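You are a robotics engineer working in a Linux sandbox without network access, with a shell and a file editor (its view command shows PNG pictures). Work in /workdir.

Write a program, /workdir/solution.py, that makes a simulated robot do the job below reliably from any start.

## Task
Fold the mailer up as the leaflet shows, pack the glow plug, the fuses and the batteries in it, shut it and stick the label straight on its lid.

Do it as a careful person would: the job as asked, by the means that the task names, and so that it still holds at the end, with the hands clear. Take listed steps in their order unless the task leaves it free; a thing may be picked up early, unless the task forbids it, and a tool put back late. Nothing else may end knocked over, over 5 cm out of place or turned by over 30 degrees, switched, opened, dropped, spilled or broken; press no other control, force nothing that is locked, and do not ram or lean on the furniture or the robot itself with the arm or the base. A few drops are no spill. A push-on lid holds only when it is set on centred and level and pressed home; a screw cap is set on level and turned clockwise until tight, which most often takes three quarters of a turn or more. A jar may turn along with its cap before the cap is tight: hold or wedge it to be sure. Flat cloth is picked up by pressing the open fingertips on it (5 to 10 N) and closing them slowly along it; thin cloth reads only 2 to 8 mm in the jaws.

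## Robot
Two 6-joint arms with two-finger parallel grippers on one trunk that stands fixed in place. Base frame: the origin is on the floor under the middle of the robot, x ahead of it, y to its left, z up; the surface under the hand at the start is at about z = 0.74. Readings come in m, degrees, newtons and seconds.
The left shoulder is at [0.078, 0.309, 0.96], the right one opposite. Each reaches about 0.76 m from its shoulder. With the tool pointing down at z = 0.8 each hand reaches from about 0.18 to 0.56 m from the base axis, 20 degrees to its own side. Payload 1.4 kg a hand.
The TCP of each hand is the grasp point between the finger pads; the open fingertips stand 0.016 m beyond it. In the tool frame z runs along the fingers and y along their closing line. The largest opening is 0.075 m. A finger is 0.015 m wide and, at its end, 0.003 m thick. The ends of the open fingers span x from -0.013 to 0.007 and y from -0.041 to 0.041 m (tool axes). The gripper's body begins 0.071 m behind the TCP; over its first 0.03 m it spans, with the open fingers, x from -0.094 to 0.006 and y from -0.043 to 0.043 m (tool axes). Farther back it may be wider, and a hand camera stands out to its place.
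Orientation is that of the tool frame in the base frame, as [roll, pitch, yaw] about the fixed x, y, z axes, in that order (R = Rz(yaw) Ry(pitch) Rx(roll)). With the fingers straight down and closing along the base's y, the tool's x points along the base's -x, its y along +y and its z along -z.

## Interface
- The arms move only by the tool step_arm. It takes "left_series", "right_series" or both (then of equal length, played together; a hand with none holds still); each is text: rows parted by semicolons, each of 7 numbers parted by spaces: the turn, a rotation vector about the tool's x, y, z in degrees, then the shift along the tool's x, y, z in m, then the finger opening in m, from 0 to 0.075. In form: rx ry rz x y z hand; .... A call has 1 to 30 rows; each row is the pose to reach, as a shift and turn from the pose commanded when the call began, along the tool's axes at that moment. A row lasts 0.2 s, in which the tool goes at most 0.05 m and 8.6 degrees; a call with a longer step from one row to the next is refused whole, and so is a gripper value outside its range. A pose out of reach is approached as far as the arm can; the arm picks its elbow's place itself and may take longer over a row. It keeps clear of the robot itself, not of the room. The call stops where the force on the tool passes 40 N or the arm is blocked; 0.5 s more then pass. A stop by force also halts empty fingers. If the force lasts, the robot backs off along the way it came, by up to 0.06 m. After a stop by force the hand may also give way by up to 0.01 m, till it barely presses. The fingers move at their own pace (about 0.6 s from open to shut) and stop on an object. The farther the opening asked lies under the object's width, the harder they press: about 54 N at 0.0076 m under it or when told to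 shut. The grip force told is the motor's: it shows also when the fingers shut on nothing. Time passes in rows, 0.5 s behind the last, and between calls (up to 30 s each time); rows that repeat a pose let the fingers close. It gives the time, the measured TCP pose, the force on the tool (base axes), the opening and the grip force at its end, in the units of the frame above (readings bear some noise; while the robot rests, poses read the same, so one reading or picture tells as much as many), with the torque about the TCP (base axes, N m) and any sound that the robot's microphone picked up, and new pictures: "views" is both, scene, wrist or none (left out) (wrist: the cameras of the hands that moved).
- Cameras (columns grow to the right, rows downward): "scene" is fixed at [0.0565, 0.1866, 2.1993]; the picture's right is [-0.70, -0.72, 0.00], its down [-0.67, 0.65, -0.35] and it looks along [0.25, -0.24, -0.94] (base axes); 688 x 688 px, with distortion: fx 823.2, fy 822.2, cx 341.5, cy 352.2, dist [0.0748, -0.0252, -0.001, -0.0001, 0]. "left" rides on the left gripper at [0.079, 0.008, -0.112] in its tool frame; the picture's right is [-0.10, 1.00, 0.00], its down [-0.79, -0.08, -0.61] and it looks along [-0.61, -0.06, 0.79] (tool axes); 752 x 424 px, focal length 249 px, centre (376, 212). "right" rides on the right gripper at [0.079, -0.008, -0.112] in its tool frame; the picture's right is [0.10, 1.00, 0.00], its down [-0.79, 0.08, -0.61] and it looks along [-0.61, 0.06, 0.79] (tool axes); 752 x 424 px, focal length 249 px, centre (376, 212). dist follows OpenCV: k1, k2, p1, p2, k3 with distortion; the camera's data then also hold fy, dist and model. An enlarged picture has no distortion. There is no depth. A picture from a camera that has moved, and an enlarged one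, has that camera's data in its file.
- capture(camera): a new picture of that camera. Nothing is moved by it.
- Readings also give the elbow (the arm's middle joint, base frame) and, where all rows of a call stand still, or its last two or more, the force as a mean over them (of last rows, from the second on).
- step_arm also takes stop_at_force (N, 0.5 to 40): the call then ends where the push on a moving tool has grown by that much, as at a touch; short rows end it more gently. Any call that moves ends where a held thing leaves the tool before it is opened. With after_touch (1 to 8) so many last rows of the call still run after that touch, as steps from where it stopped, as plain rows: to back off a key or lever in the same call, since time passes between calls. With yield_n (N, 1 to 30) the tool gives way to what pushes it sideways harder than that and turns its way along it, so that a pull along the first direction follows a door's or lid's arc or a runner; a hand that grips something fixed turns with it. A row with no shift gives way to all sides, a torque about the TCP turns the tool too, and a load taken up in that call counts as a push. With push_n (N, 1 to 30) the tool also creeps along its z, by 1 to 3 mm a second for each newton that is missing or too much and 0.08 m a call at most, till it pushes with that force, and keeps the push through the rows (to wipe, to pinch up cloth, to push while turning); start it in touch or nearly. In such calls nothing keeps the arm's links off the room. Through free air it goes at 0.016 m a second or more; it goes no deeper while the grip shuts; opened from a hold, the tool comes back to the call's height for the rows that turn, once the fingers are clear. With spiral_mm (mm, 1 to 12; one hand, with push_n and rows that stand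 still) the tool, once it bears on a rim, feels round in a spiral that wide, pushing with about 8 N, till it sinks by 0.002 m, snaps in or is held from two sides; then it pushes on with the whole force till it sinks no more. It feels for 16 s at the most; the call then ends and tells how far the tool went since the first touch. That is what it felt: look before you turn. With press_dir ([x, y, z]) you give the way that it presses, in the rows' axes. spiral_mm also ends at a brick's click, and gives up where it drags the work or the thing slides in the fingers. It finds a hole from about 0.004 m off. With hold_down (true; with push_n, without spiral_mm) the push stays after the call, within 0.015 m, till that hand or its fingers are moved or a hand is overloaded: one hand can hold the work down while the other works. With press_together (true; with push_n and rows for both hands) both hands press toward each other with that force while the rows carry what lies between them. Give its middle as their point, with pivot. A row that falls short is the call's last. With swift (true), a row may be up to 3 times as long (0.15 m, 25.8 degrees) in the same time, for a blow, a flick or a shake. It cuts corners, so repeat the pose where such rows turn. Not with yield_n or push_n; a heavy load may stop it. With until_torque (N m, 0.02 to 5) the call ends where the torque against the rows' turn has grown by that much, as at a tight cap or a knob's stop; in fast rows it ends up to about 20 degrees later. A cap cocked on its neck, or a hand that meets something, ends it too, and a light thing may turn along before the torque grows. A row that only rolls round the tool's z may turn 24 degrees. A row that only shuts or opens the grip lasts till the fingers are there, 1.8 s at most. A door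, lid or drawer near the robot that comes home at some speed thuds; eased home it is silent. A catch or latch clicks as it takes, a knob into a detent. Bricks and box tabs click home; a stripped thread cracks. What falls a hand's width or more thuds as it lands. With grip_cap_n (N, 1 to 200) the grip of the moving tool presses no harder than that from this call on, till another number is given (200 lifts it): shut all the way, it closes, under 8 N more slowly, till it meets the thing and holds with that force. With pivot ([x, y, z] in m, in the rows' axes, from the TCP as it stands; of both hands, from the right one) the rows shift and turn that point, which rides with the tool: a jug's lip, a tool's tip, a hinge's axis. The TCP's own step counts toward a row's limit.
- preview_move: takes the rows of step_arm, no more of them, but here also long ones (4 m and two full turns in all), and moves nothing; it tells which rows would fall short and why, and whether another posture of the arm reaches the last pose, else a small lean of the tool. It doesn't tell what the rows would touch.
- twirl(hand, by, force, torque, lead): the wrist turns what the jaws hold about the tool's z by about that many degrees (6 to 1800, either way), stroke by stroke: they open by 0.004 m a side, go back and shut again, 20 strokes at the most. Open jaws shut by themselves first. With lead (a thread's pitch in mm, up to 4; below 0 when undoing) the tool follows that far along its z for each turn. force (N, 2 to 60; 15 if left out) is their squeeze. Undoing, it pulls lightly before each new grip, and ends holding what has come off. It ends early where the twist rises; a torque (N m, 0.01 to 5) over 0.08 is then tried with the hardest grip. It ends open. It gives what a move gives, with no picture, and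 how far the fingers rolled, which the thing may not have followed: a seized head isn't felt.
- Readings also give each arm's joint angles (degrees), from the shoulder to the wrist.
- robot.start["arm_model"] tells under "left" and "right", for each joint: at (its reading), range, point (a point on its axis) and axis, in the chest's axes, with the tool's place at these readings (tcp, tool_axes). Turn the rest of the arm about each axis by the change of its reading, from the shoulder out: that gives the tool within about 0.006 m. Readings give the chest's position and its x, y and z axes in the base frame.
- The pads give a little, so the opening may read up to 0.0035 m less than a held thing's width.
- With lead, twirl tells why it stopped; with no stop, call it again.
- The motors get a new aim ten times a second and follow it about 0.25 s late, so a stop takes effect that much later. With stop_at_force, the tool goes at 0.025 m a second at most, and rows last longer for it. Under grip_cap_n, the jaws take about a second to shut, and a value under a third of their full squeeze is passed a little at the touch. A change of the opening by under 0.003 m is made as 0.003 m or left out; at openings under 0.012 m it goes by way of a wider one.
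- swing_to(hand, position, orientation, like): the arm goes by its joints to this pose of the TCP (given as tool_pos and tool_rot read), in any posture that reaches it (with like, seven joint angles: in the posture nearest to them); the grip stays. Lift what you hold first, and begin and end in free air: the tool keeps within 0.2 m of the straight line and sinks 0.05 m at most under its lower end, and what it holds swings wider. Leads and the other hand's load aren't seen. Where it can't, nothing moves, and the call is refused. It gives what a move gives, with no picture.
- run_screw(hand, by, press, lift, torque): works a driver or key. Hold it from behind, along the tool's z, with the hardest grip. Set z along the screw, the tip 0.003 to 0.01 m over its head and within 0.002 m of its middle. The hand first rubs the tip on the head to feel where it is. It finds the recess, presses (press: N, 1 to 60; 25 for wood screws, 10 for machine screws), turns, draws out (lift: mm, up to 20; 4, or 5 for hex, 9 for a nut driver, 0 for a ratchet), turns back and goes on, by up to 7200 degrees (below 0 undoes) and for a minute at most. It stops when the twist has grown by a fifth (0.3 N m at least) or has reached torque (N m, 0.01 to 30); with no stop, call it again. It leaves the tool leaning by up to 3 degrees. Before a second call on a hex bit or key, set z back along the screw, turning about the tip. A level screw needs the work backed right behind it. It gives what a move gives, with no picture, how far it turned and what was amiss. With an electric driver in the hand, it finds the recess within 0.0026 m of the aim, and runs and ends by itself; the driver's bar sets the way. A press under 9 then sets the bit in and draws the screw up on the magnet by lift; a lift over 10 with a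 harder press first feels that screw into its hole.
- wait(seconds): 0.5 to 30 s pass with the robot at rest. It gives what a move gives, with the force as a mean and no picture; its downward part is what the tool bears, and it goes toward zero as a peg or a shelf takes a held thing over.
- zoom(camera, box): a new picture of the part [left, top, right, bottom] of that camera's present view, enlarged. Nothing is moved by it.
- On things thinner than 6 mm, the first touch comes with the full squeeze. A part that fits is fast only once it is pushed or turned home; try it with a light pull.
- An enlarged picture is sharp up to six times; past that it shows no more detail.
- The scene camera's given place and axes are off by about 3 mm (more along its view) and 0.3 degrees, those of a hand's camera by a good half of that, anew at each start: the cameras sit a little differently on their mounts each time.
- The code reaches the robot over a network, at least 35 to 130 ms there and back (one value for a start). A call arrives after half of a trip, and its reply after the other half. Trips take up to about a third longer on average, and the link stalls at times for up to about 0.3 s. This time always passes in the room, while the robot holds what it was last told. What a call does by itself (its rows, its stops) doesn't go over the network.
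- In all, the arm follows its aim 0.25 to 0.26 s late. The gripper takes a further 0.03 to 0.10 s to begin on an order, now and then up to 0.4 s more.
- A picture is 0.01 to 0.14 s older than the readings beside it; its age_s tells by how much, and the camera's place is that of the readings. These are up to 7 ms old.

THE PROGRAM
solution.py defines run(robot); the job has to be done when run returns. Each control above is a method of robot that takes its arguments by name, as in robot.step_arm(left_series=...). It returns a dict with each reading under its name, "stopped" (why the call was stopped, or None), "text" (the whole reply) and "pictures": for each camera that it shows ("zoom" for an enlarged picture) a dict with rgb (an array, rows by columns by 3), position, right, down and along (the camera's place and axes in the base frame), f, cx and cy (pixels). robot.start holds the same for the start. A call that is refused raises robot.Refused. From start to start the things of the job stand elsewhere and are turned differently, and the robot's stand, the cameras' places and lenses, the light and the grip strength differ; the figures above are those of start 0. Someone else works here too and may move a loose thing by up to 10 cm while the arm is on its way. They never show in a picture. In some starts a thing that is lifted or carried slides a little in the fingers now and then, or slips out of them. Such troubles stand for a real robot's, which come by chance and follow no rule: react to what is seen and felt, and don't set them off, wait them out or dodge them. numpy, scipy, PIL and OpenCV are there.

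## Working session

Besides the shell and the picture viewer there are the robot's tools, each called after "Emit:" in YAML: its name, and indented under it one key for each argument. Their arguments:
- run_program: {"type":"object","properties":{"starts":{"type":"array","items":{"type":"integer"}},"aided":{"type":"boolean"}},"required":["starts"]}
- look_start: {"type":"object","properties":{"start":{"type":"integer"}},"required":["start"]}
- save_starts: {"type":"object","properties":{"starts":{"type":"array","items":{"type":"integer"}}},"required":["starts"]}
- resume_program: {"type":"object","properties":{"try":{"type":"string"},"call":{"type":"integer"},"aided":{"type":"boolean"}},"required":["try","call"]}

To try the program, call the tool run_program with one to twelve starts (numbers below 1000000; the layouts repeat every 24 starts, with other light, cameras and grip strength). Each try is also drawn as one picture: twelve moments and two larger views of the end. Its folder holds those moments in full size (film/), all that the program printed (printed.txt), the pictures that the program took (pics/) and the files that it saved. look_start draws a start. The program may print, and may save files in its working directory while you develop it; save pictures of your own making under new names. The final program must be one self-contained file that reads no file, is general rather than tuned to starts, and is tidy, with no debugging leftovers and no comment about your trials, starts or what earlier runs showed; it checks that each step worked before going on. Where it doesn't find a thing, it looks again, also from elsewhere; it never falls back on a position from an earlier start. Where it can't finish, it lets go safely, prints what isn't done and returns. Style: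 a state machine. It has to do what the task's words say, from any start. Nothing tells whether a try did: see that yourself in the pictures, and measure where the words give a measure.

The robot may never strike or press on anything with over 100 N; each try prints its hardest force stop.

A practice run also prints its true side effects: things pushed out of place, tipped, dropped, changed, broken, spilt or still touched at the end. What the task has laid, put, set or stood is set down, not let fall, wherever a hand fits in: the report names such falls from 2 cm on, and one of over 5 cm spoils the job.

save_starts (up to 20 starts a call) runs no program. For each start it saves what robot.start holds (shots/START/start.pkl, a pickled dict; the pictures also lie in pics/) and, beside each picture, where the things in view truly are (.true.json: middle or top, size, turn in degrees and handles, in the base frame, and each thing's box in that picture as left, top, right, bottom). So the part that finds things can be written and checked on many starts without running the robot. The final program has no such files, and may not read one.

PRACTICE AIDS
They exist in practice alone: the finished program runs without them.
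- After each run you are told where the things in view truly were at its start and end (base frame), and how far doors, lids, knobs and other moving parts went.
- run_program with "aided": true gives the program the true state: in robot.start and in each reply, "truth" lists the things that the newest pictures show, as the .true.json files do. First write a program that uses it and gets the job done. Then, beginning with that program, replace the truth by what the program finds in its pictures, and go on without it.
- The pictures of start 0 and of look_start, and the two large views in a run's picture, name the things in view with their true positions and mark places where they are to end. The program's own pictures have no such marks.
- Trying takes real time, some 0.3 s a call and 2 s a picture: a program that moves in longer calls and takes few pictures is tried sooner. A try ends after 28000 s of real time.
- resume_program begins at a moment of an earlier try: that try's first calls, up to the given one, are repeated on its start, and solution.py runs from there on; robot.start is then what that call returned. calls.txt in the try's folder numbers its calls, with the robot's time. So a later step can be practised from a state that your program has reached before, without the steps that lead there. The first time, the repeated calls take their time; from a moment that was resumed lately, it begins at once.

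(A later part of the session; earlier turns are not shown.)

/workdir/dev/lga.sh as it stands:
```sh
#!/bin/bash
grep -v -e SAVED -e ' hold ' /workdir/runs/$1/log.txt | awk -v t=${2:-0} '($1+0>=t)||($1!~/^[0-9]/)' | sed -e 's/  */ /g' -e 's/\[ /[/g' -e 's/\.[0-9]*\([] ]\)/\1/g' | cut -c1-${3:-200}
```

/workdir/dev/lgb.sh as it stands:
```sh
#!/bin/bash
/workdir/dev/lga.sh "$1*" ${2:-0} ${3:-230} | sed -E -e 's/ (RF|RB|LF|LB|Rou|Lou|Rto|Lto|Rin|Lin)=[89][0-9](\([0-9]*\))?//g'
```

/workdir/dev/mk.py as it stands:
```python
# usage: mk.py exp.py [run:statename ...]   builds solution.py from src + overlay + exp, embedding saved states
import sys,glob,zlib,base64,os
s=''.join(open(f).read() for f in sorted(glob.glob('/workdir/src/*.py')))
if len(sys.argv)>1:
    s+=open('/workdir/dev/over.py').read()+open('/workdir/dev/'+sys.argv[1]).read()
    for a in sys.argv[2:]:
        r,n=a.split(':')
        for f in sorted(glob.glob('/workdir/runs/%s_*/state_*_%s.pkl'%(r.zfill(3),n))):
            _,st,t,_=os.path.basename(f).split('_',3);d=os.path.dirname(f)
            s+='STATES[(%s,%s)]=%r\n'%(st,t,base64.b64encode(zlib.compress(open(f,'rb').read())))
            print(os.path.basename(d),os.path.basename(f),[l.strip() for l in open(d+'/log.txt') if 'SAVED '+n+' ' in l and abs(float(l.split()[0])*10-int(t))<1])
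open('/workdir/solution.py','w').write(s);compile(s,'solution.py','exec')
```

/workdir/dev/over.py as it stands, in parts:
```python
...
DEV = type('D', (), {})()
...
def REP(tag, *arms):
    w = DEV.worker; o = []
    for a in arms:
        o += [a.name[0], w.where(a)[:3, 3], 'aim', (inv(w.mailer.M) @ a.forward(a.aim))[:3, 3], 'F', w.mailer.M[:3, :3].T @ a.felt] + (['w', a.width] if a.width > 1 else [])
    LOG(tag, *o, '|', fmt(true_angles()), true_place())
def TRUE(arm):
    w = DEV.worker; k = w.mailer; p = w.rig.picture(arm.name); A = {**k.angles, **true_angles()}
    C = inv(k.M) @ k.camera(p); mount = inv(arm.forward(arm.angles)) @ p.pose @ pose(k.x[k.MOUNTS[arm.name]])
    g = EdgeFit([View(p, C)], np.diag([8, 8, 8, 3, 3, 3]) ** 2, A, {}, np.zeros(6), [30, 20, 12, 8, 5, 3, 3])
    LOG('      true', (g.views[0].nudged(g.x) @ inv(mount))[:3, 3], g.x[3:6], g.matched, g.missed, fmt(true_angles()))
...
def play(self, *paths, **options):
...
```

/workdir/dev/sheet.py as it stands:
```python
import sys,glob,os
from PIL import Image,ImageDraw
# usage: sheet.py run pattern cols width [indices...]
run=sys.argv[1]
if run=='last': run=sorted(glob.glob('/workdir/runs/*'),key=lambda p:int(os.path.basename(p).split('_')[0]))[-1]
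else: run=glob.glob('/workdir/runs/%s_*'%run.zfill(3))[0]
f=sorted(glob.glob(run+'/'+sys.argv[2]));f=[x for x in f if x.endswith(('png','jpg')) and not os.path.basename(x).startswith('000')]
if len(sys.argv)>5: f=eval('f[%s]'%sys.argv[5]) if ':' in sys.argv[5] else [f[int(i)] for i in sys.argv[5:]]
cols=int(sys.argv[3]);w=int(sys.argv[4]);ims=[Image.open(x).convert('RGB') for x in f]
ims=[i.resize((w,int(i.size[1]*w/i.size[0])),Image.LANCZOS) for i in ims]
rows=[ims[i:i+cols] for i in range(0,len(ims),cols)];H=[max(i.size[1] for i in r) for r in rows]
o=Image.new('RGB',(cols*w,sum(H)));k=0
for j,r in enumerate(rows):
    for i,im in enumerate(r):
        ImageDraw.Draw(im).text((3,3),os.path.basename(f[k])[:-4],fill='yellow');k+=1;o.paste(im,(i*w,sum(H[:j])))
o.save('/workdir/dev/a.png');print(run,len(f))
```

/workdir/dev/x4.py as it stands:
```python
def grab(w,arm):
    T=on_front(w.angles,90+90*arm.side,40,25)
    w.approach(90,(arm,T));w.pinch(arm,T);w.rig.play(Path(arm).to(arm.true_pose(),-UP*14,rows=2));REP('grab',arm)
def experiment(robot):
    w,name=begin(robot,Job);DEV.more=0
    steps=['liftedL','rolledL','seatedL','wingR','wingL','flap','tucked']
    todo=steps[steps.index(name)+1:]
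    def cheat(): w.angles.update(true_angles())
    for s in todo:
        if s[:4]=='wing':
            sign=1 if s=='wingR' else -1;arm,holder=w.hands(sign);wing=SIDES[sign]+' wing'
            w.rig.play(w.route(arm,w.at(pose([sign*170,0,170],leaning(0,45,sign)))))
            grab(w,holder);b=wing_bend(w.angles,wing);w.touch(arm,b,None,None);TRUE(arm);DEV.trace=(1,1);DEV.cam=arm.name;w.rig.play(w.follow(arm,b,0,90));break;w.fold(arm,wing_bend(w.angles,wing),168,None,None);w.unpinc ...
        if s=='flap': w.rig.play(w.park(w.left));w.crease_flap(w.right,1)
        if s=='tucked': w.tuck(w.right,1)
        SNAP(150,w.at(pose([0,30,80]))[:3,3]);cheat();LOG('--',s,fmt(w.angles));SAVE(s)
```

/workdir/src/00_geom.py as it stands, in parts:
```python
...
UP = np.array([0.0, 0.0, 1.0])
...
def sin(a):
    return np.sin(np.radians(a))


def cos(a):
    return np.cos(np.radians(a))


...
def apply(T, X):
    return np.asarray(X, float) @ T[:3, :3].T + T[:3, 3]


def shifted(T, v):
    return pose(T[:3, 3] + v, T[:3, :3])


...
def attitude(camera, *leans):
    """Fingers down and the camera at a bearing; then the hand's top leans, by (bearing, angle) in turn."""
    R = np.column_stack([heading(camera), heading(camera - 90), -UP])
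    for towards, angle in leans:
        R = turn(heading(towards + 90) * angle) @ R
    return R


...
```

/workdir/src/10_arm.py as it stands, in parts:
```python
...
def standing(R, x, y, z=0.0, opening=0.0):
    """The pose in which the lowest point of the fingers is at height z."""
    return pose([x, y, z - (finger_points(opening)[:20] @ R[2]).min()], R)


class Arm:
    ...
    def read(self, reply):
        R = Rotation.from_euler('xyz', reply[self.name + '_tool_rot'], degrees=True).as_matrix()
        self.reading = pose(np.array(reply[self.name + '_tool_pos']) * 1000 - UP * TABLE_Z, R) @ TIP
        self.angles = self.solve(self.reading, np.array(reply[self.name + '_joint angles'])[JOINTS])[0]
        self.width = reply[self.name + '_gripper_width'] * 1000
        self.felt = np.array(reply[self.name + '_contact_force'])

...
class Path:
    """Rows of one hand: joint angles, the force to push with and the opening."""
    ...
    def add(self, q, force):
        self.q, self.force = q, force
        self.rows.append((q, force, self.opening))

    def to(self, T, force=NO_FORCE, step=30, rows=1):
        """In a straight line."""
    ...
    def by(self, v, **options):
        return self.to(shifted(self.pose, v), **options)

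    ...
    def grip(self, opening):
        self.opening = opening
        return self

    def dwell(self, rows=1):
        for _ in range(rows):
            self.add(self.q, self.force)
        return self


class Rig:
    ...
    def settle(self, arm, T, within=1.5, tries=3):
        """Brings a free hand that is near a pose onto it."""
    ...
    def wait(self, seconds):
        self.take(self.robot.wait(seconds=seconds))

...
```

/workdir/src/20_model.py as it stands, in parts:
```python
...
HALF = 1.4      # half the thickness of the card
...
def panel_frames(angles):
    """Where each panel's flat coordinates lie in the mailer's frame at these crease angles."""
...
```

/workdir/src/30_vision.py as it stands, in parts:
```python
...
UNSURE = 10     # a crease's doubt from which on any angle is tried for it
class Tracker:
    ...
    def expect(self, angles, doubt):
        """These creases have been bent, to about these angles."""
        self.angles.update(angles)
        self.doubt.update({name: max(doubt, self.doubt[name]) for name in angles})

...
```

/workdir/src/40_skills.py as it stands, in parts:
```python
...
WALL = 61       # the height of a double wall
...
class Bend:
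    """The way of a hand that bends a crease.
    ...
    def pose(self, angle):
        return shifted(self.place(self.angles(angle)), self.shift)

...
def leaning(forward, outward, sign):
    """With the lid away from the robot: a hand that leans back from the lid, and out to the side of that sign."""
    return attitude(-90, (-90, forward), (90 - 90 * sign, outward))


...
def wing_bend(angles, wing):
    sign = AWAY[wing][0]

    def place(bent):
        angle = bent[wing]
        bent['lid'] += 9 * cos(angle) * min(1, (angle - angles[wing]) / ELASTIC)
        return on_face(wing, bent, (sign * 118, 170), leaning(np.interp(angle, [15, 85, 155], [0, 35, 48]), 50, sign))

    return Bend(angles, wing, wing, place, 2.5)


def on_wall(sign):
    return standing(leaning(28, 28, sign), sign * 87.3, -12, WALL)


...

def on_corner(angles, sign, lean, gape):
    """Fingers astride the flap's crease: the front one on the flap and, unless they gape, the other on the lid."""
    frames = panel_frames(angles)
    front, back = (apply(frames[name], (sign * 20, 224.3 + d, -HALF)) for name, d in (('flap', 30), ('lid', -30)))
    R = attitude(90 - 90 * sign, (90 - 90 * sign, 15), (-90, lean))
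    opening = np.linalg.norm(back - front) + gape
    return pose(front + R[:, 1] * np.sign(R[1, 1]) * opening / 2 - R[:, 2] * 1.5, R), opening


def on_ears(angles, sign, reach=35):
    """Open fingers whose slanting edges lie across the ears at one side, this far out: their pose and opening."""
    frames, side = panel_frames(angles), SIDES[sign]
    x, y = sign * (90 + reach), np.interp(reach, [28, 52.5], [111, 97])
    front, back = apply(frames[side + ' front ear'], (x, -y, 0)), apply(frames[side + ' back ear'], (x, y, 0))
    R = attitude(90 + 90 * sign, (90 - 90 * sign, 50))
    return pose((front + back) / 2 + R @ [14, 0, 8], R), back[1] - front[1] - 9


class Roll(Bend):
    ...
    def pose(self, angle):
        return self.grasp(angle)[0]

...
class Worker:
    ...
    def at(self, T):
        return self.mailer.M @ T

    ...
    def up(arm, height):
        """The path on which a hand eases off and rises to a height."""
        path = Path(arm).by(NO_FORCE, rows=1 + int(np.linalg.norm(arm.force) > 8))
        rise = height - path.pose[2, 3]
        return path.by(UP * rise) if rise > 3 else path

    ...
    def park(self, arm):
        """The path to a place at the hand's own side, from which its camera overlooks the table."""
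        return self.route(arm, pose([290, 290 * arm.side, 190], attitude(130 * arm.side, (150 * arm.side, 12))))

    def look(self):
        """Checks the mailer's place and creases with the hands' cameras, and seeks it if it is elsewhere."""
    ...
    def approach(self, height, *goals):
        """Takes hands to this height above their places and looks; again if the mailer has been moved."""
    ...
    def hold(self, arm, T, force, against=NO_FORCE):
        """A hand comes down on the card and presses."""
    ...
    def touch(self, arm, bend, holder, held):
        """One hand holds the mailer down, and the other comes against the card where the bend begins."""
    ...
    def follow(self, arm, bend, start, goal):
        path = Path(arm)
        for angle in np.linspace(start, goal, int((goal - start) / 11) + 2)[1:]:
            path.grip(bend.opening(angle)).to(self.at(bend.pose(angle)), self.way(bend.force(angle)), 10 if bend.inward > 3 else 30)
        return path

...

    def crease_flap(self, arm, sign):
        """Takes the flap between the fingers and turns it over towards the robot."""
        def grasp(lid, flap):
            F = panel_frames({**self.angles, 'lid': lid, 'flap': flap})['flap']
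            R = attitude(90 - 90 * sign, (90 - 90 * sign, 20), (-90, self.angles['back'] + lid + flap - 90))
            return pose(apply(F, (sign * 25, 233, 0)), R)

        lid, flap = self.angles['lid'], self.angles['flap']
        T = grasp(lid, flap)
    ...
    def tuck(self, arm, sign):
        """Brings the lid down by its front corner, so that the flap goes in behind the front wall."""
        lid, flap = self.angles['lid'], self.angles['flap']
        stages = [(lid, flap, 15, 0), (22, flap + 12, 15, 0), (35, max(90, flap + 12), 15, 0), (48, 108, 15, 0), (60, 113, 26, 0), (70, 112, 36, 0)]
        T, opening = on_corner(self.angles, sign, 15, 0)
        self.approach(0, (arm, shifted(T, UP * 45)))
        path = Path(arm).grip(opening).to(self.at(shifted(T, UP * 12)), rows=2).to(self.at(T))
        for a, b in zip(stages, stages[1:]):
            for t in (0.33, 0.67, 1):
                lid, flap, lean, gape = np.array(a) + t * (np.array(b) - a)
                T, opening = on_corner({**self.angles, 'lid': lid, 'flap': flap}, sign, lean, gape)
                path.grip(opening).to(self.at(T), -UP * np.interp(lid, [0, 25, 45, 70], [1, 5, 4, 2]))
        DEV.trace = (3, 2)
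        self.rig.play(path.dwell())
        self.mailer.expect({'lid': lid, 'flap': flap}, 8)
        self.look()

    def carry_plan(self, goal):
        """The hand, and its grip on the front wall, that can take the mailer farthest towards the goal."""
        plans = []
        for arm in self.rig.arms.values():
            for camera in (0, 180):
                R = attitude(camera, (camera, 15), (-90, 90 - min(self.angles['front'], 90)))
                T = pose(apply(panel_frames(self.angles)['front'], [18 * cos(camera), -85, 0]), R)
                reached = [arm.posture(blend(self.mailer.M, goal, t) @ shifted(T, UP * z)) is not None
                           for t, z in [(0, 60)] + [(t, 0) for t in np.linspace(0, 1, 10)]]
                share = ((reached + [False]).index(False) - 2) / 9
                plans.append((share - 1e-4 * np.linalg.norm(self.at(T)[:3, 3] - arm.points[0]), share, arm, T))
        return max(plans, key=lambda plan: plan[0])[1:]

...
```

Emit:
resume_program:
  try: "038_start44"
  call: 249
  aided: true

```text
start 44: the program ran to its end; ended at 407 s after 31 calls; force stops 0; side effects: order mailer front is still touched; order mailer right dust is still touched; picture: runs/041_start44/film.png
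truly, at the start (base frame, m): mailer middle [0.43, 0.029, 0.741], turned 169.0 degrees; glow plug middle [0.342, 0.237, 0.749], turned 74.0 degrees; mailer inside top [0.43, 0.025, 0.743], turned 169.0 degrees; fuses middle [0.62, 0.158, 0.748], turned -116.0 degrees; batteries middle [0.474, 0.239, 0.748], turned -46.0 degrees; label middle [0.425, -0.518, 0.815], turned -54.0 degrees; mailer right lid wing middle [0.297, -0.119, 0.741], turned to 0.0 degrees (shut 90.0, open 0.0); mailer right back ear middle [0.302, -0.032, 0.741], turned to 0.0 degrees (shut 90.0, open 0.0); mailer lid middle [0.398, -0.138, 0.741], turned to -0.0 degrees (shut 90.0, open 0.0); mailer back wall middle [0.414, -0.056, 0.741], turned to -0.0 degrees (shut 90.0, open 0.0); mailer tuck flap middle [0.383, -0.217, 0.741], turned to -0.0 degrees (shut 90.0, open 0.0); mailer right front ear middle [0.333, 0.133, 0.741], turned to -0.0 degrees (shut 90.0, open 0.0); mailer right outer wall middle [0.31, 0.052, 0.741], turned to -0.0 degrees (shut 90.0, open 0.0); mailer right wall top middle [0.278, 0.058, 0.741], turned to -0.0 degrees (shut 90.0, open 0.0); mailer right inner wall middle [0.247, 0.064, 0.741], turned to -0.0 degrees (shut 90.0, open 0.0); mailer left lid wing middle [0.5, -0.158, 0.741], turned to 0.0 degrees (shut 90.0, open 0.0)
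truly, at the end (base frame, m): mailer middle [0.43, 0.003, 0.742], turned -93.0 degrees; glow plug middle [0.342, 0.237, 0.749], turned 74.0 degrees; mailer inside top [0.434, 0.003, 0.744], turned -93.0 degrees; fuses middle [0.621, 0.165, 0.748], turned -124.0 degrees; batteries middle [0.473, 0.24, 0.748], turned -48.0 degrees; label middle [0.425, -0.518, 0.815], turned -54.0 degrees; mailer right lid wing middle [0.458, -0.075, 0.856], turned to 103.2 degrees (shut 90.0, open 0.0); mailer front wall middle [0.373, 0.006, 0.77], turned to 89.5 degrees (shut 90.0, open 0.0); mailer right wall top middle [0.425, -0.087, 0.8], turned to 92.8 degrees (shut 90.0, open 0.0); mailer left inner wall middle [0.434, 0.09, 0.771], turned to 85.8 degrees (shut 90.0, open 0.0); mailer left wall top middle [0.434, 0.093, 0.8], turned to 93.5 degrees (shut 90.0, open 0.0); mailer left outer wall middle [0.434, 0.097, 0.771], turned to 89.5 degrees (shut 90.0, open 0.0); mailer right inner wall middle [0.425, -0.083, 0.771], turned to 86.5 degrees (shut 90.0, open 0.0); mailer right outer wall middle [0.425, -0.09, 0.771], turned to 89.5 degrees (shut 90.0, open 0.0); mailer right back ear middle [0.457, -0.088, 0.77], turned to 89.5 degrees (shut 90.0, open 0.0); mailer lid middle [0.483, 0.001, 0.856], turned to 1.7 degrees (shut 90.0, open 0.0)
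truly, parts that move: mailer right lid wing turns from 90 (shut) to 0 (open) degrees: 0 at the start, 0 to 103.2 on the way, 103.2 at the end; mailer right back ear turns from 90 (shut) to 0 (open) degrees: 0 at the start, 0 to 89.5 on the way, 89.5 at the end; mailer lid turns from 90 (shut) to 0 (open) degrees: -0 at the start, -0 to 4 on the way, 1.7 at the end; mailer back wall turns from 90 (shut) to 0 (open) degrees: -0 at the start, -0 to 89.3 on the way, 89.3 at the end; mailer tuck flap turns from 90 (shut) to 0 (open) degrees: -0 at the start, -0 to 14.5 on the way, 14.5 at the end; mailer right front ear turns from 90 (shut) to 0 (open) degrees: -0 at the start, -0 to 89.5 on the way, 89.5 at the end; mailer right outer wall turns from 90 (shut) to 0 (open) degrees: -0 at the start, -0 to 89.5 on the way, 89.5 at the end; mailer right wall top turns from 90 (shut) to 0 (open) degrees: -0 at the start, -0 to 92.8 on the way, 92.8 at the end
```

```bash
cd /workdir; dev/lgb.sh 041; python3 dev/sheet.py 41 'pics/*right.png' 3 500 -9: 2>&1 | tail -1
```

```text
380 resumed (44, 3802) seatedL
386 see42 lr ok 480/40 d3,6,-2
392 pinched l [-40 -54 31] aim [-40 -55 32] F [-0 -0 2] w 2 | fr=89 ba=89 @430,3,-93 t1
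393 grab l [-39 -53 32] aim [-40 -54 31] F [-0 1 17] w 2 | fr=89 ba=89 @430,3,-93 t1
394 see43 lr ok 366/52 d2,-0,0
398 touch right wing [0 -1 -3] F [0 5 -0]
398 true [117 64 109] [-0 0 0 ] 196 11 fr=89
399 r1 r [119 55 112] aim [118 55 114] F [1 5 -0] | fr=90 Rwi=10 @430,3,-93 t1
399 true [118 59 110] [-3 -0 0 ] 174 24 fr=90 Rwi=10
400 r2 r [119 44 112] aim [118 45 113] F [1 5 -0] | fr=90 Rwi=25 @430,3,-93 t1
400 true [119 47 113] [-2 -0 -0] 162 29 fr=90 Rwi=25
401 r3 r [117 30 110] aim [117 40 112] F [3 4 -0] | fr=90 Rwi=43 @430,3,-93 t1
401 true [118 34 112] [-3 0 0] 139 15 fr=90 Rwi=43
402 r4 r [114 23 109] aim [114 35 112] F [2 4 -0] | fr=90 Rwi=54 @430,3,-93 t1
402 true [115 27 113] [-3 0 0] 181 22 fr=90 Rwi=54
403 r5 r [109 19 108] aim [110 31 112] F [2 3 -0] | fr=90 Rwi=63 @430,3,-93 t1
403 true [107 22 113] [-1 -0 0] 187 35 fr=90 li=4 Rwi=64
404 r6 r [104 16 109] aim [106 27 112] F [2 3 -1 ] | fr=90 li=4 Rwi=72 @430,3,-93 t1
404 true [104 19 112] [-0 0 0] 163 37 fr=90 li=4 Rwi=73
405 r7 r [98 13 109] aim [100 24 113] F [1 2 -1] | fr=90 li=4 Rwi=82 @430,3,-93 t1
405 true [94 17 116] [-1 -0 0] 197 30 fr=90 li=4 Rwi=82
405 r8 r [91 11 108] aim [94 23 114] F [2 1 -1] | fr=90 li=4 Rwi=93 @430,3,-93 t1
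405 true [88 14 116] [-3 -0 0] 167 18 fr=90 Rwi=94
406 r9 r [84 14 110] aim [88 23 115 ] F [1 2 -1] | fr=90 li=2 Rwi=103 @430,3,-93 t1
406 true [80 15 115] [-0 0 0] 140 26 fr=90 Rwi=103
/workdir/runs/041_start44 9
```

View /workdir/dev/a.png

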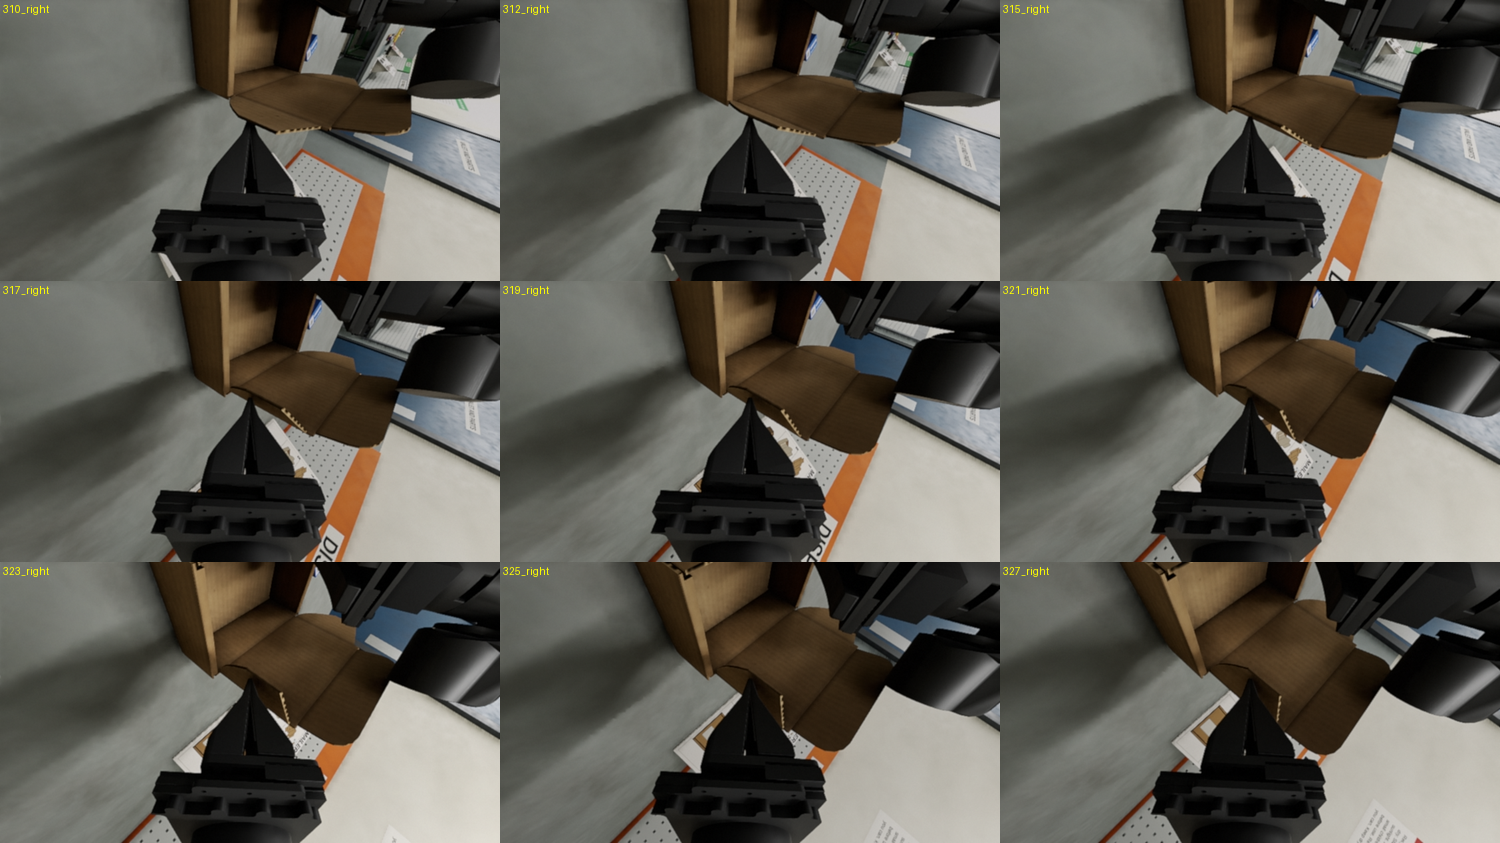

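```bash
cd /workdir; python3 - <<'E'
f='/workdir/src/40_skills.py';s=open(f).read()
s=s.replace("bent['lid'] += 9 * cos(angle)","bent['lid'] += 3 * cos(angle)").replace("(sign * 118, 170)","(sign * 116, 174)").replace("return Bend(angles, wing, wing, place, 2.5)","return Bend(angles, wing, wing, place, 1.0)")
s=s.replace("        DEV.trace = (3, 2)\n","        DEV.trace = (3, 2); DEV.cam = arm.name\n")
open(f,'w').write(s)
f='/workdir/dev/x4.py';s=open(f).read()
s=s.replace("b=wing_bend(w.angles,wing);w.touch(arm,b,None,None);TRUE(arm);DEV.trace=(1,1);DEV.cam=arm.name;w.rig.play(w.follow(arm,b,0,90));break;","")
open(f,'w').write(s)
E
python3 dev/mk.py x4.py 38:seatedL
```

```text
038_start44 state_44_3802_seatedL.pkl ['380.2 == SAVED seatedL call 249']
```

Emit:
resume_program:
  try: "038_start44"
  call: 249
  aided: true

```text
start 44: the program ran to its end; ended at 505 s after 89 calls; force stops 0; side effects: order mailer lid is still touched; order mailer flap is still touched; picture: runs/042_start44/film.png
truly, at the start (base frame, m): mailer middle [0.43, 0.029, 0.741], turned 169.0 degrees; glow plug middle [0.342, 0.237, 0.749], turned 74.0 degrees; mailer inside top [0.43, 0.025, 0.743], turned 169.0 degrees; fuses middle [0.62, 0.158, 0.748], turned -116.0 degrees; batteries middle [0.474, 0.239, 0.748], turned -46.0 degrees; label middle [0.425, -0.518, 0.815], turned -54.0 degrees; mailer right lid wing middle [0.297, -0.119, 0.741], turned to 0.0 degrees (shut 90.0, open 0.0); mailer right back ear middle [0.302, -0.032, 0.741], turned to 0.0 degrees (shut 90.0, open 0.0); mailer lid middle [0.398, -0.138, 0.741], turned to -0.0 degrees (shut 90.0, open 0.0); mailer back wall middle [0.414, -0.056, 0.741], turned to -0.0 degrees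 (shut 90.0, open 0.0); mailer tuck flap middle [0.383, -0.217, 0.741], turned to -0.0 degrees (shut 90.0, open 0.0); mailer right front ear middle [0.333, 0.133, 0.741], turned to -0.0 degrees (shut 90.0, open 0.0); mailer right outer wall middle [0.31, 0.052, 0.741], turned to -0.0 degrees (shut 90.0, open 0.0); mailer right wall top middle [0.278, 0.058, 0.741], turned to -0.0 degrees (shut 90.0, open 0.0); mailer right inner wall middle [0.247, 0.064, 0.741], turned to -0.0 degrees (shut 90.0, open 0.0); mailer left lid wing middle [0.5, -0.158, 0.741], turned to 0.0 degrees (shut 90.0, open 0.0)
truly, at the end (base frame, m): mailer middle [0.432, 0.021, 0.742], turned -97.0 degrees; glow plug middle [0.342, 0.237, 0.749], turned 74.0 degrees; mailer inside top [0.436, 0.02, 0.743], turned -97.0 degrees; fuses middle [0.621, 0.165, 0.748], turned -124.0 degrees; batteries middle [0.473, 0.24, 0.748], turned -48.0 degrees; label middle [0.425, -0.518, 0.815], turned -54.0 degrees; mailer lid middle [0.451, 0.018, 0.841], turned to 39.5 degrees (shut 90.0, open 0.0); mailer right lid wing middle [0.425, -0.058, 0.828], turned to 98.6 degrees (shut 90.0, open 0.0); mailer tuck flap middle [0.391, 0.026, 0.882], turned to 50.7 degrees (shut 90.0, open 0.0); mailer right wall top middle [0.421, -0.068, 0.799], turned to 92.7 degrees (shut 90.0, open 0.0); mailer right inner wall middle [0.421, -0.065, 0.771], turned to 86.6 degrees (shut 90.0, open 0.0); mailer right outer wall middle [0.42, -0.072, 0.771], turned to 89.5 degrees (shut 90.0, open 0.0); mailer front wall middle [0.376, 0.028, 0.77], turned to 89.7 degrees (shut 90.0, open 0.0); mailer right front ear middle [0.389, -0.064, 0.769], turned to 89.5 degrees (shut 90.0, open 0.0); mailer back wall middle [0.488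, 0.014, 0.771], turned to 91.3 degrees (shut 90.0, open 0.0); mailer left lid wing middle [0.445, 0.1, 0.828], turned to 96.0 degrees (shut 90.0, open 0.0)
truly, parts that move: mailer right lid wing turns from 90 (shut) to 0 (open) degrees: 0 at the start, 0 to 172 on the way, 98.6 at the end; mailer right back ear turns from 90 (shut) to 0 (open) degrees: 0 at the start, 0 to 89.5 on the way, 89.5 at the end; mailer lid turns from 90 (shut) to 0 (open) degrees: -0 at the start, -7.5 to 39.5 on the way, 39.5 at the end; mailer back wall turns from 90 (shut) to 0 (open) degrees: -0 at the start, -0 to 91.3 on the way, 91.3 at the end; mailer tuck flap turns from 90 (shut) to 0 (open) degrees: -0 at the start, -0 to 87.5 on the way, 50.7 at the end; mailer right front ear turns from 90 (shut) to 0 (open) degrees: -0 at the start, -0 to 89.5 on the way, 89.5 at the end; mailer right outer wall turns from 90 (shut) to 0 (open) degrees: -0 at the start, -0 to 89.5 on the way, 89.5 at the end; mailer right wall top turns from 90 (shut) to 0 (open) degrees: -0 at the start, -0 to 92.8 on the way, 92.7 at the end
```

```bash
cd /workdir; dev/lgb.sh 042; python3 dev/sheet.py 42 'pics/*zoom*.png' 4 380 2>&1 | tail -1
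```

```text
380 resumed (44, 3802) seatedL
386 see42 lr ok 480/40 d3,6,-1
393 pinched l [-39 -56 30] aim [-40 -55 32] F [-0 -1 0] w 2 | fr=89 ba=89 @428,3,-93 t0
394 grab l [-38 -54 31] aim [-39 -56 30] F [-1 -1 15] w 2 | fr=89 ba=89 @428,3,-93 t0
396 see43 lr ok 369/46 d3,2,1
399 touch right wing [-0 -1 -3] F [0 4 -0]
401 stroke 58/60 off 7 push 1 out 0 r [110 28 114] aim [105 32 118] F [3 3 -1] | fr=90 Rwi=53 @428,3,-93 t0
403 stroke 94/100 off 3 push 1 out -1 r [85 25 115] aim [81 25 119] F [3 1 0] | fr=90 li=3 Rwi=108 @428,3,-93 t0
404 stroke 121/125 off 2 push 2 out -1 r [66 29 117] aim [64 31 119] F [2 -0 2] | fr=90 li=-2 Rwi=134 @428,3,-93 t0
405 stroke 168/168 off 7 push 2 out -1 r [56 52 117] aim [49 50 119] F [2 -3 1] | fr=90 li=-4 fl=13 Rwi=171 @428,3,-93 t0
409 dwell r [55 53 117] aim [49 50 119] F [1 -5 2] | fr=90 li=-4 fl=13 Rwi=172 @428,3,-93 t0
409 !card 2 row 0 r:right wing 9
412 see44 lr ok 353/59 d0,-0,-0 Rwi=97(99)
417 -- wingR fr=90 ba=89 fl=14 Rwi=99
426 see45 lr ok 564/20 d3,-3,-1
434 pinched r [37 -54 32] aim [40 -56 32] F [2 -2 1] w 2 | fr=90 ba=89 Rwi=99 @428,3,-93 t1
435 grab r [36 -53 34] aim [37 -54 32] F [5 -3 18] w 2 | fr=90 ba=89 Rwi=99 @428,3,-93 t0
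437 see46 lr ok 395/29 d2,-1,-1
440 touch left wing [0 -3 -5] F [-0 7 0]
442 stroke 62/60 off 8 push 1 out 0 l [-108 25 116] aim [-105 31 118] F [-3 3 -2 ] | fr=90 Lwi=49 @428,3,-93 t1
443 stroke 89/100 off 3 push 1 out -1 l [-88 26 116] aim [-81 25 119] F [-3 3 -0] | fr=90 Lwi=90 @428,3,-93 t0
445 stroke 121/125 off 3 push 2 out -0 l [-66 28 117] aim [-64 31 120] F [-3 -0 1] | fr=90 li=-3 Lwi=127 @428,3,-93 t0
446 stroke 166/168 off 6 push 3 out -1 l [-55 51 118 ] aim [-49 50 119] F [-2 -3 2] | fr=90 li=-8 fl=13 Lwi=165 @429,3,-93 t0
447 stroke 168/168 off 2 push 3 out -0 l [-51 51 119] aim [-49 50 119] F [-1 -3 2 ] | fr=90 li=-8 fl=13 Lwi=166 @429,3,-93 t0
451 dwell l [-50 51 120] aim [-49 50 119] F [-2 -4 1] | fr=90 li=-8 fl=13 Lwi=166 @429,3,-93 t0
451 !card 2 row 0 l:left wing 9
454 see47 lr ok 362/45 d-0,2,-0 li=-1() Lwi=96(96)
458 -- wingL fr=90 ba=88 fl=12 Rwi=99 Lwi=96
464 see48 lr ok 384/27 d0,-1,-0
468 !card -1 row 0 r:flap 3
469 gripped r [25 61 173] aim [25 62 177] F [1 -0 1 ] w 2 | ba=89 fl=11 Rwi=99 Lwi=96 @427,4,-94 t1
469 !card -1 row 6 r:flap 21
474 turned r [26 81 168] aim [25 82 165] F [0 -1 7 ] w 2 | fr=90 ba=89 li=15 fl=87 Rwi=99 Lwi=96 @430,6,-94 t19
477 dwelt r [26 81 168] aim [25 82 165] F [0 -1 6] w 2 | fr=90 ba=89 li=15 fl=88 Rwi=99 Lwi=96 @430,6,-94 t19
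481 see49 lr ok 269/85 d13,7,-1 li=2(4) fl=57(48) Lwi=102(96)
481 -- flap fr=90 ba=87 li=4 fl=48 Rwi=99 Lwi=96
488 see50 lr ok 334/15 d7,-2,1 ba=87(90)
488 !card -0 row 8 r:flap 19
492 r3 r [25 56 190] aim [20 61 198] F [-5 5 1] w 56 | fr=90 ba=90 li=4 fl=48 Rwi=99 Lwi=96 @471,11,-93 t0
492 true [25 49 192] [-1 0 1] 47 105 ba=90 li=4 fl=48 Rwi=99 Lwi=96
493 r5 r [25 25 166] aim [20 33 186] F [-4 5 0] w 53 | fr=90 ba=91 li=4 fl=48 Rwi=99 Lwi=96 @457,13,-94 t0
493 true [30 26 152] [0 -0 0] 204 10 fr=90 ba=91 li=4 fl=48 Rwi=99 Lwi=96
494 r7 r [28 6 157] aim [20 10 167] F [-1 4 2] w 50 | fr=90 ba=91 li=10 fl=48 Rwi=99 Lwi=96 @449,13,-95 t0
494 true [32 16 145] [0 -1 1] 178 10 fr=90 ba=91 li=10 fl=48 Rwi=99 Lwi=96
496 r9 r [26 2 153] aim [20 -3 144] F [-0 2 6] w 44 | fr=90 ba=91 li=14 fl=48 Rwi=99 Lwi=96 @448,14,-95 t0
496 true [31 13 143] [0 -1 1] 176 10 fr=90 ba=91 li=14 fl=48 Rwi=99 Lwi=96
497 r11 r [27 -15 127] aim [20 -12 126] F [-1 2 2] w 40 | fr=90 ba=91 li=11 fl=53 Rwi=99 Lwi=96 @416,18,-99 t0
497 true [33 -14 127] [-0 -1 5 ] 71 116 fr=90 ba=91 li=11 fl=54 Rwi=99 Lwi=96
498 r13 r [27 -17 123] aim [20 -18 111] F [-1 1 8] w 39 | fr=90 ba=91 li=14 fl=56 Rwi=99 Lwi=96 @416,19,-99 t0
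498 true [33 -13 124 ] [0 -1 1] 46 109 fr=90 ba=91 li=14 fl=56 Rwi=99 Lwi=96
499 r15 r [27 -21 118] aim [20 -23 99 ] F [0 -0 9] w 39 | fr=90 ba=91 li=21 fl=57 Rwi=99 Lwi=96 @416,19,-99 t0
499 true [34 -19 122] [1 -1 2] 55 106 fr=90 ba=91 li=21 fl=58 Rwi=99 Lwi=96
500 r17 r [26 -24 111] aim [20 -27 89] F [1 -1 8] w 39 | fr=90 ba=91 li=30 fl=56 Rwi=99 Lwi=96 @420,20,-98 t0
500 true [33 -21 115] [1 -2 3] 65 84 fr=90 ba=91 li=30 fl=56 Rwi=99 Lwi=96
502 r19 r [23 -22 102] aim [20 -29 84] F [0 -3 9] w 39 | fr=90 ba=91 li=39 fl=51 Rwi=99 Lwi=96 @432,21,-97 t0
502 true [31 -22 103] [0 -2 1] 46 97 fr=90 ba=91 li=39 fl=51 Rwi=99 Lwi=96
502 see51 lr FAIL 137/147 d0,0,0 ba=87(91) li=74(39) fl=110(51)
502 see52 lr FAIL 155/147 d0,0,0 ba=87(91) li=75(39) fl=113(51)
502 see53 lr FAIL 74/156 d0,0,0 ba=88(91) li=71(39) fl=110(51)
502 see54 lr ok 332/60 d-15,-9,-0 ba=87(91) li=75(39) fl=113(51)
502 -- tucked fr=90 ba=91 li=40 fl=51 Rwi=99 Lwi=96
/workdir/runs/042_start44 4
```

```bash
cd /workdir; python3 - <<'E'
import glob
from PIL import Image
d='/workdir/runs/042_start44/'
Z=sorted(glob.glob(d+'pics/*zoom*png'));R=sorted(glob.glob(d+'pics/*right.png'))[-11:-1:2]
o=Image.new('RGB',(1500,940))
for i,f in enumerate(Z): o.paste(Image.open(f).resize((375,375)),(i*375,0))
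for i,f in enumerate(R): o.paste(Image.open(f).resize((500,282)),(i%3*500,376+i//3*282))
o.paste(Image.open(d+'fit/054.jpg').crop((0,0,752,424)).resize((500,282)),(1000,658));o.save('/workdir/dev/a.png')
E
```

```text
(no output)
```

View /workdir/dev/a.png

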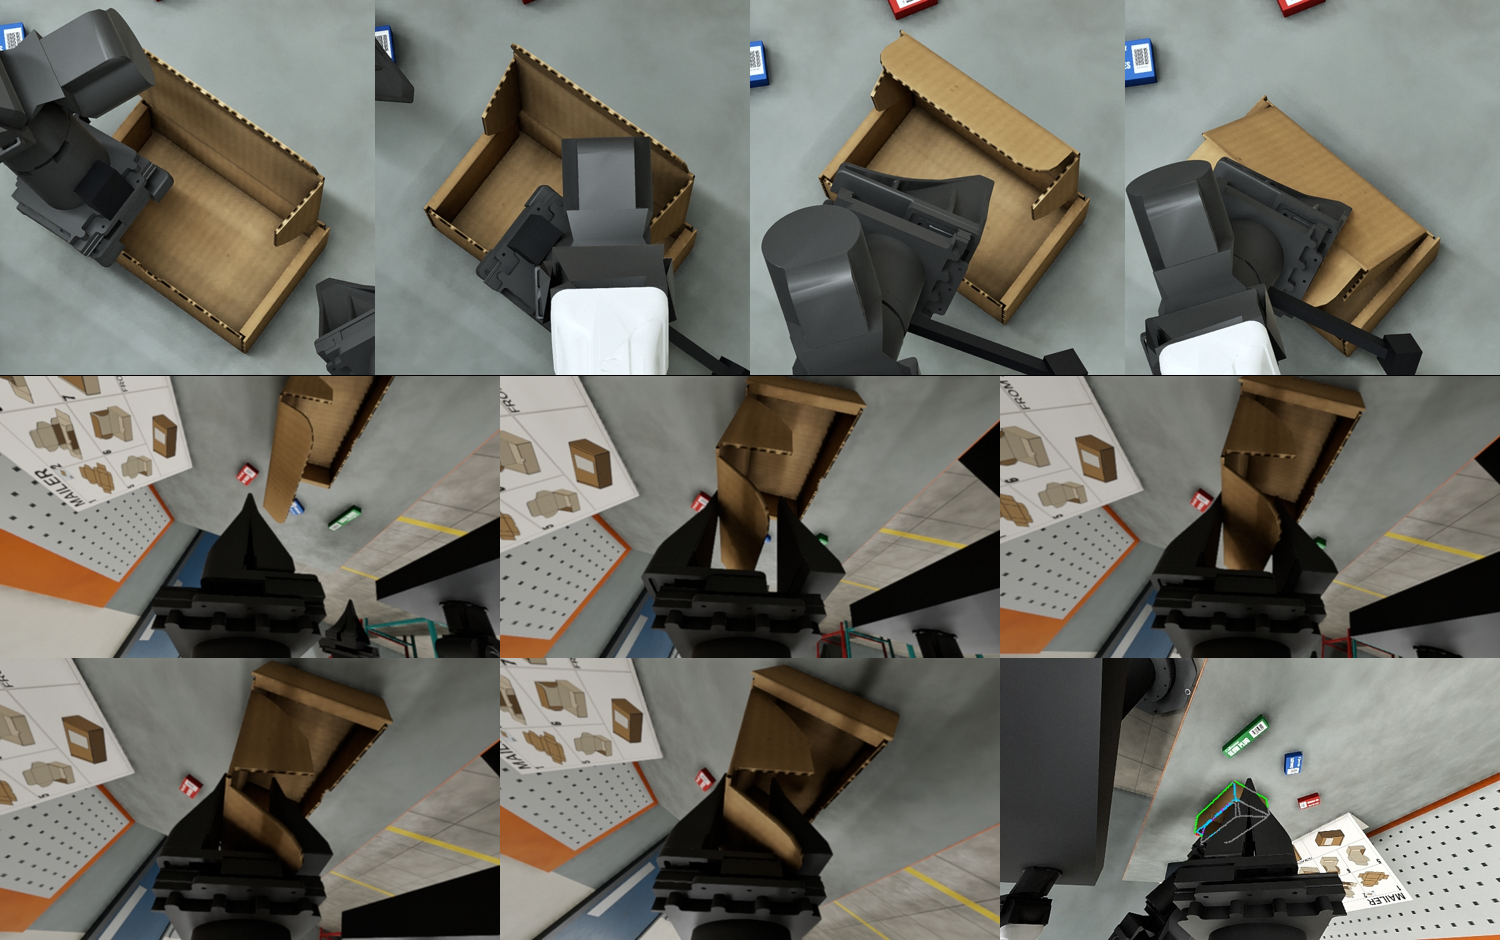

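```bash
cd /workdir; python3 - <<'E'
f='/workdir/src/40_skills.py';s=open(f).read()
a=s.index("def on_corner(");b=s.index("def on_ears(")
s=s[:a]+'''def on_corner(angles, sign, lean, opening, panel='flap'):
    """Fingers astride the flap's crease, with the front one on the flap or the back one on the lid."""
    R = attitude(90 - 90 * sign, (90 - 90 * sign, 15), (-90, lean))
    way = 1 if panel == 'flap' else -1
    spot = apply(panel_frames(angles)[panel], (sign * 15, 224.3 + 30 * way, -HALF))
    return pose(spot + R[:, 1] * np.sign(R[1, 1]) * way * opening / 2 - R[:, 2] * 1.5, R)


'''+s[b:]
s=s.replace("return standing(leaning(28, 28, sign), sign * 87.3, -12, WALL)","return standing(leaning(28, 35, sign), sign * 89, -12, WALL)")
a=s.index("    def crease_flap(");b=s.index("    def carry_plan(")
s=s[:a]+'''    def crease_flap(self, arm, holder, sign):
        """Takes the flap between the fingers, turns it over and draws the lid forward by it."""
        def grasp(lid, flap):
            F = panel_frames({**self.angles, 'lid': lid, 'flap': flap})['flap']
            R = attitude(90 - 90 * sign, (90 - 90 * sign, 20), (-90, self.angles['back'] + lid + flap - 90))
            return pose(apply(F, (sign * 25, 236, 0)), R)

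        def through(stages):
            path = Path(arm)
            for a, b in zip(stages, stages[1:]):
                for t in np.linspace(0, 1, int(max(abs(np.subtract(a, b))) / 12) + 2)[1:]:
                    lid, flap, pull = np.add(a, t * np.subtract(b, a))
                    path.to(self.at(grasp(lid, flap)), self.way([0, -cos(lid), -sin(lid)]) * pull)
            return path

        T = grasp(self.angles['lid'], self.angles['flap'])
        self.approach(80, (arm, shifted(T, -T[:3, 2] * 55)), (holder, on_wall(-sign)))
        self.hold(holder, on_wall(-sign), 20)
        lid, flap = self.angles['lid'], self.angles['flap']
        T = grasp(lid, flap)
        self.rig.play(Path(arm).grip(35).to(self.at(shifted(T, -T[:3, 2] * 52)), rows=2).to(self.at(T), step=15))
        self.rig.settle(arm, self.at(T), 2.5)
        self.rig.play(Path(arm).grip(0).dwell(3), grip_cap_n=30)
        REP('gripped', arm)
        self.rig.play(through([(lid, flap, 0), (-3, 105, 0)]).dwell(2))
        REP('turned', arm)
        self.rig.wait(2)
        self.rig.play(through([(-3, 105, 0), (20, 75, 1.2), (50, 52, 1.5)]).dwell(4))
        REP('drawn', arm)
        path = through([(50, 52, 1.5), (26, 56, 0)]).grip(35).dwell(3)
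        self.rig.play(path.by(-path.pose[:3, 2] * 55).by(UP * 50), grip_cap_n=200)
        self.mailer.expect({'flap': 57, 'lid': 24}, UNSURE)
        self.look()

    def tuck(self, arm, sign):
        """Brings the lid down by its front corner, so that the flap goes in behind the front wall."""
        def through(path, stages, panel='flap'):
            for a, b in zip(stages, stages[1:]):
                for t in np.linspace(0, 1, 4)[1:]:
                    lid, flap, lean, opening, on_flap, on_lid = np.add(a, t * np.subtract(b, a))
                    angles = {**self.angles, 'lid': lid, 'flap': flap}
                    frames = panel_frames(angles)
                    force = frames['flap'][:3, 2] * on_flap + frames['lid'][:3, 2] * on_lid
                    path.grip(opening).to(self.at(on_corner(angles, sign, lean, opening, panel)), self.way(force))
            return path

        self.approach(0, (arm, shifted(on_corner(self.angles, sign, 5, 45), UP * 30)))
        lid, flap = self.angles['lid'], self.angles['flap']
        T = on_corner(self.angles, sign, 5, 45)
        self.rig.play(Path(arm).grip(45).to(self.at(shifted(T, UP * 20)), rows=3).to(self.at(T), -UP * 1.5, rows=2))
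        REP('landed', arm)
        stages = [(lid, flap, 5, 45, 1.5, 0), (max(lid, 33), 80, 10, 45, 4, 0), (42, 105, 22, 45, 5, 1), (48, 120, 30, 27, 2, 1.5)]
        DEV.trace = (3, 3); DEV.cam = arm.name
        self.rig.play(through(Path(arm), stages).dwell(3))
        stages = [stages[-1], (60, 120, 35, 27, 0, 2), (73, 118, 38, 27, 0, 2)]
        DEV.trace = (3, 3); DEV.cam = arm.name
        self.rig.play(through(Path(arm), stages))
        stages = [(73, 118, 38, 27, 0, 2), (75, 100, 34, 58, 0, 3), (85, 93, 28, 58, 0, 6), (91, 90, 25, 58, 0, 14)]
        DEV.trace = (3, 3); DEV.cam = arm.name
        self.rig.play(through(Path(arm), stages, 'lid').dwell(3))
        self.rig.play(self.up(arm, 140))
        self.mailer.expect({'lid': 88, 'flap': 90}, UNSURE)
        self.look()

'''+s[b:]
open(f,'w').write(s)
f='/workdir/dev/x4.py';s=open(f).read()
s=s.replace("w.rig.play(w.park(w.left));w.crease_flap(w.right,1)","w.crease_flap(w.right,w.left,1)")
open(f,'w').write(s)
E
python3 dev/mk.py x4.py 42:wingL
```

```text
042_start44 state_44_4586_wingL.pkl ['458.6 == SAVED wingL call 300']
```

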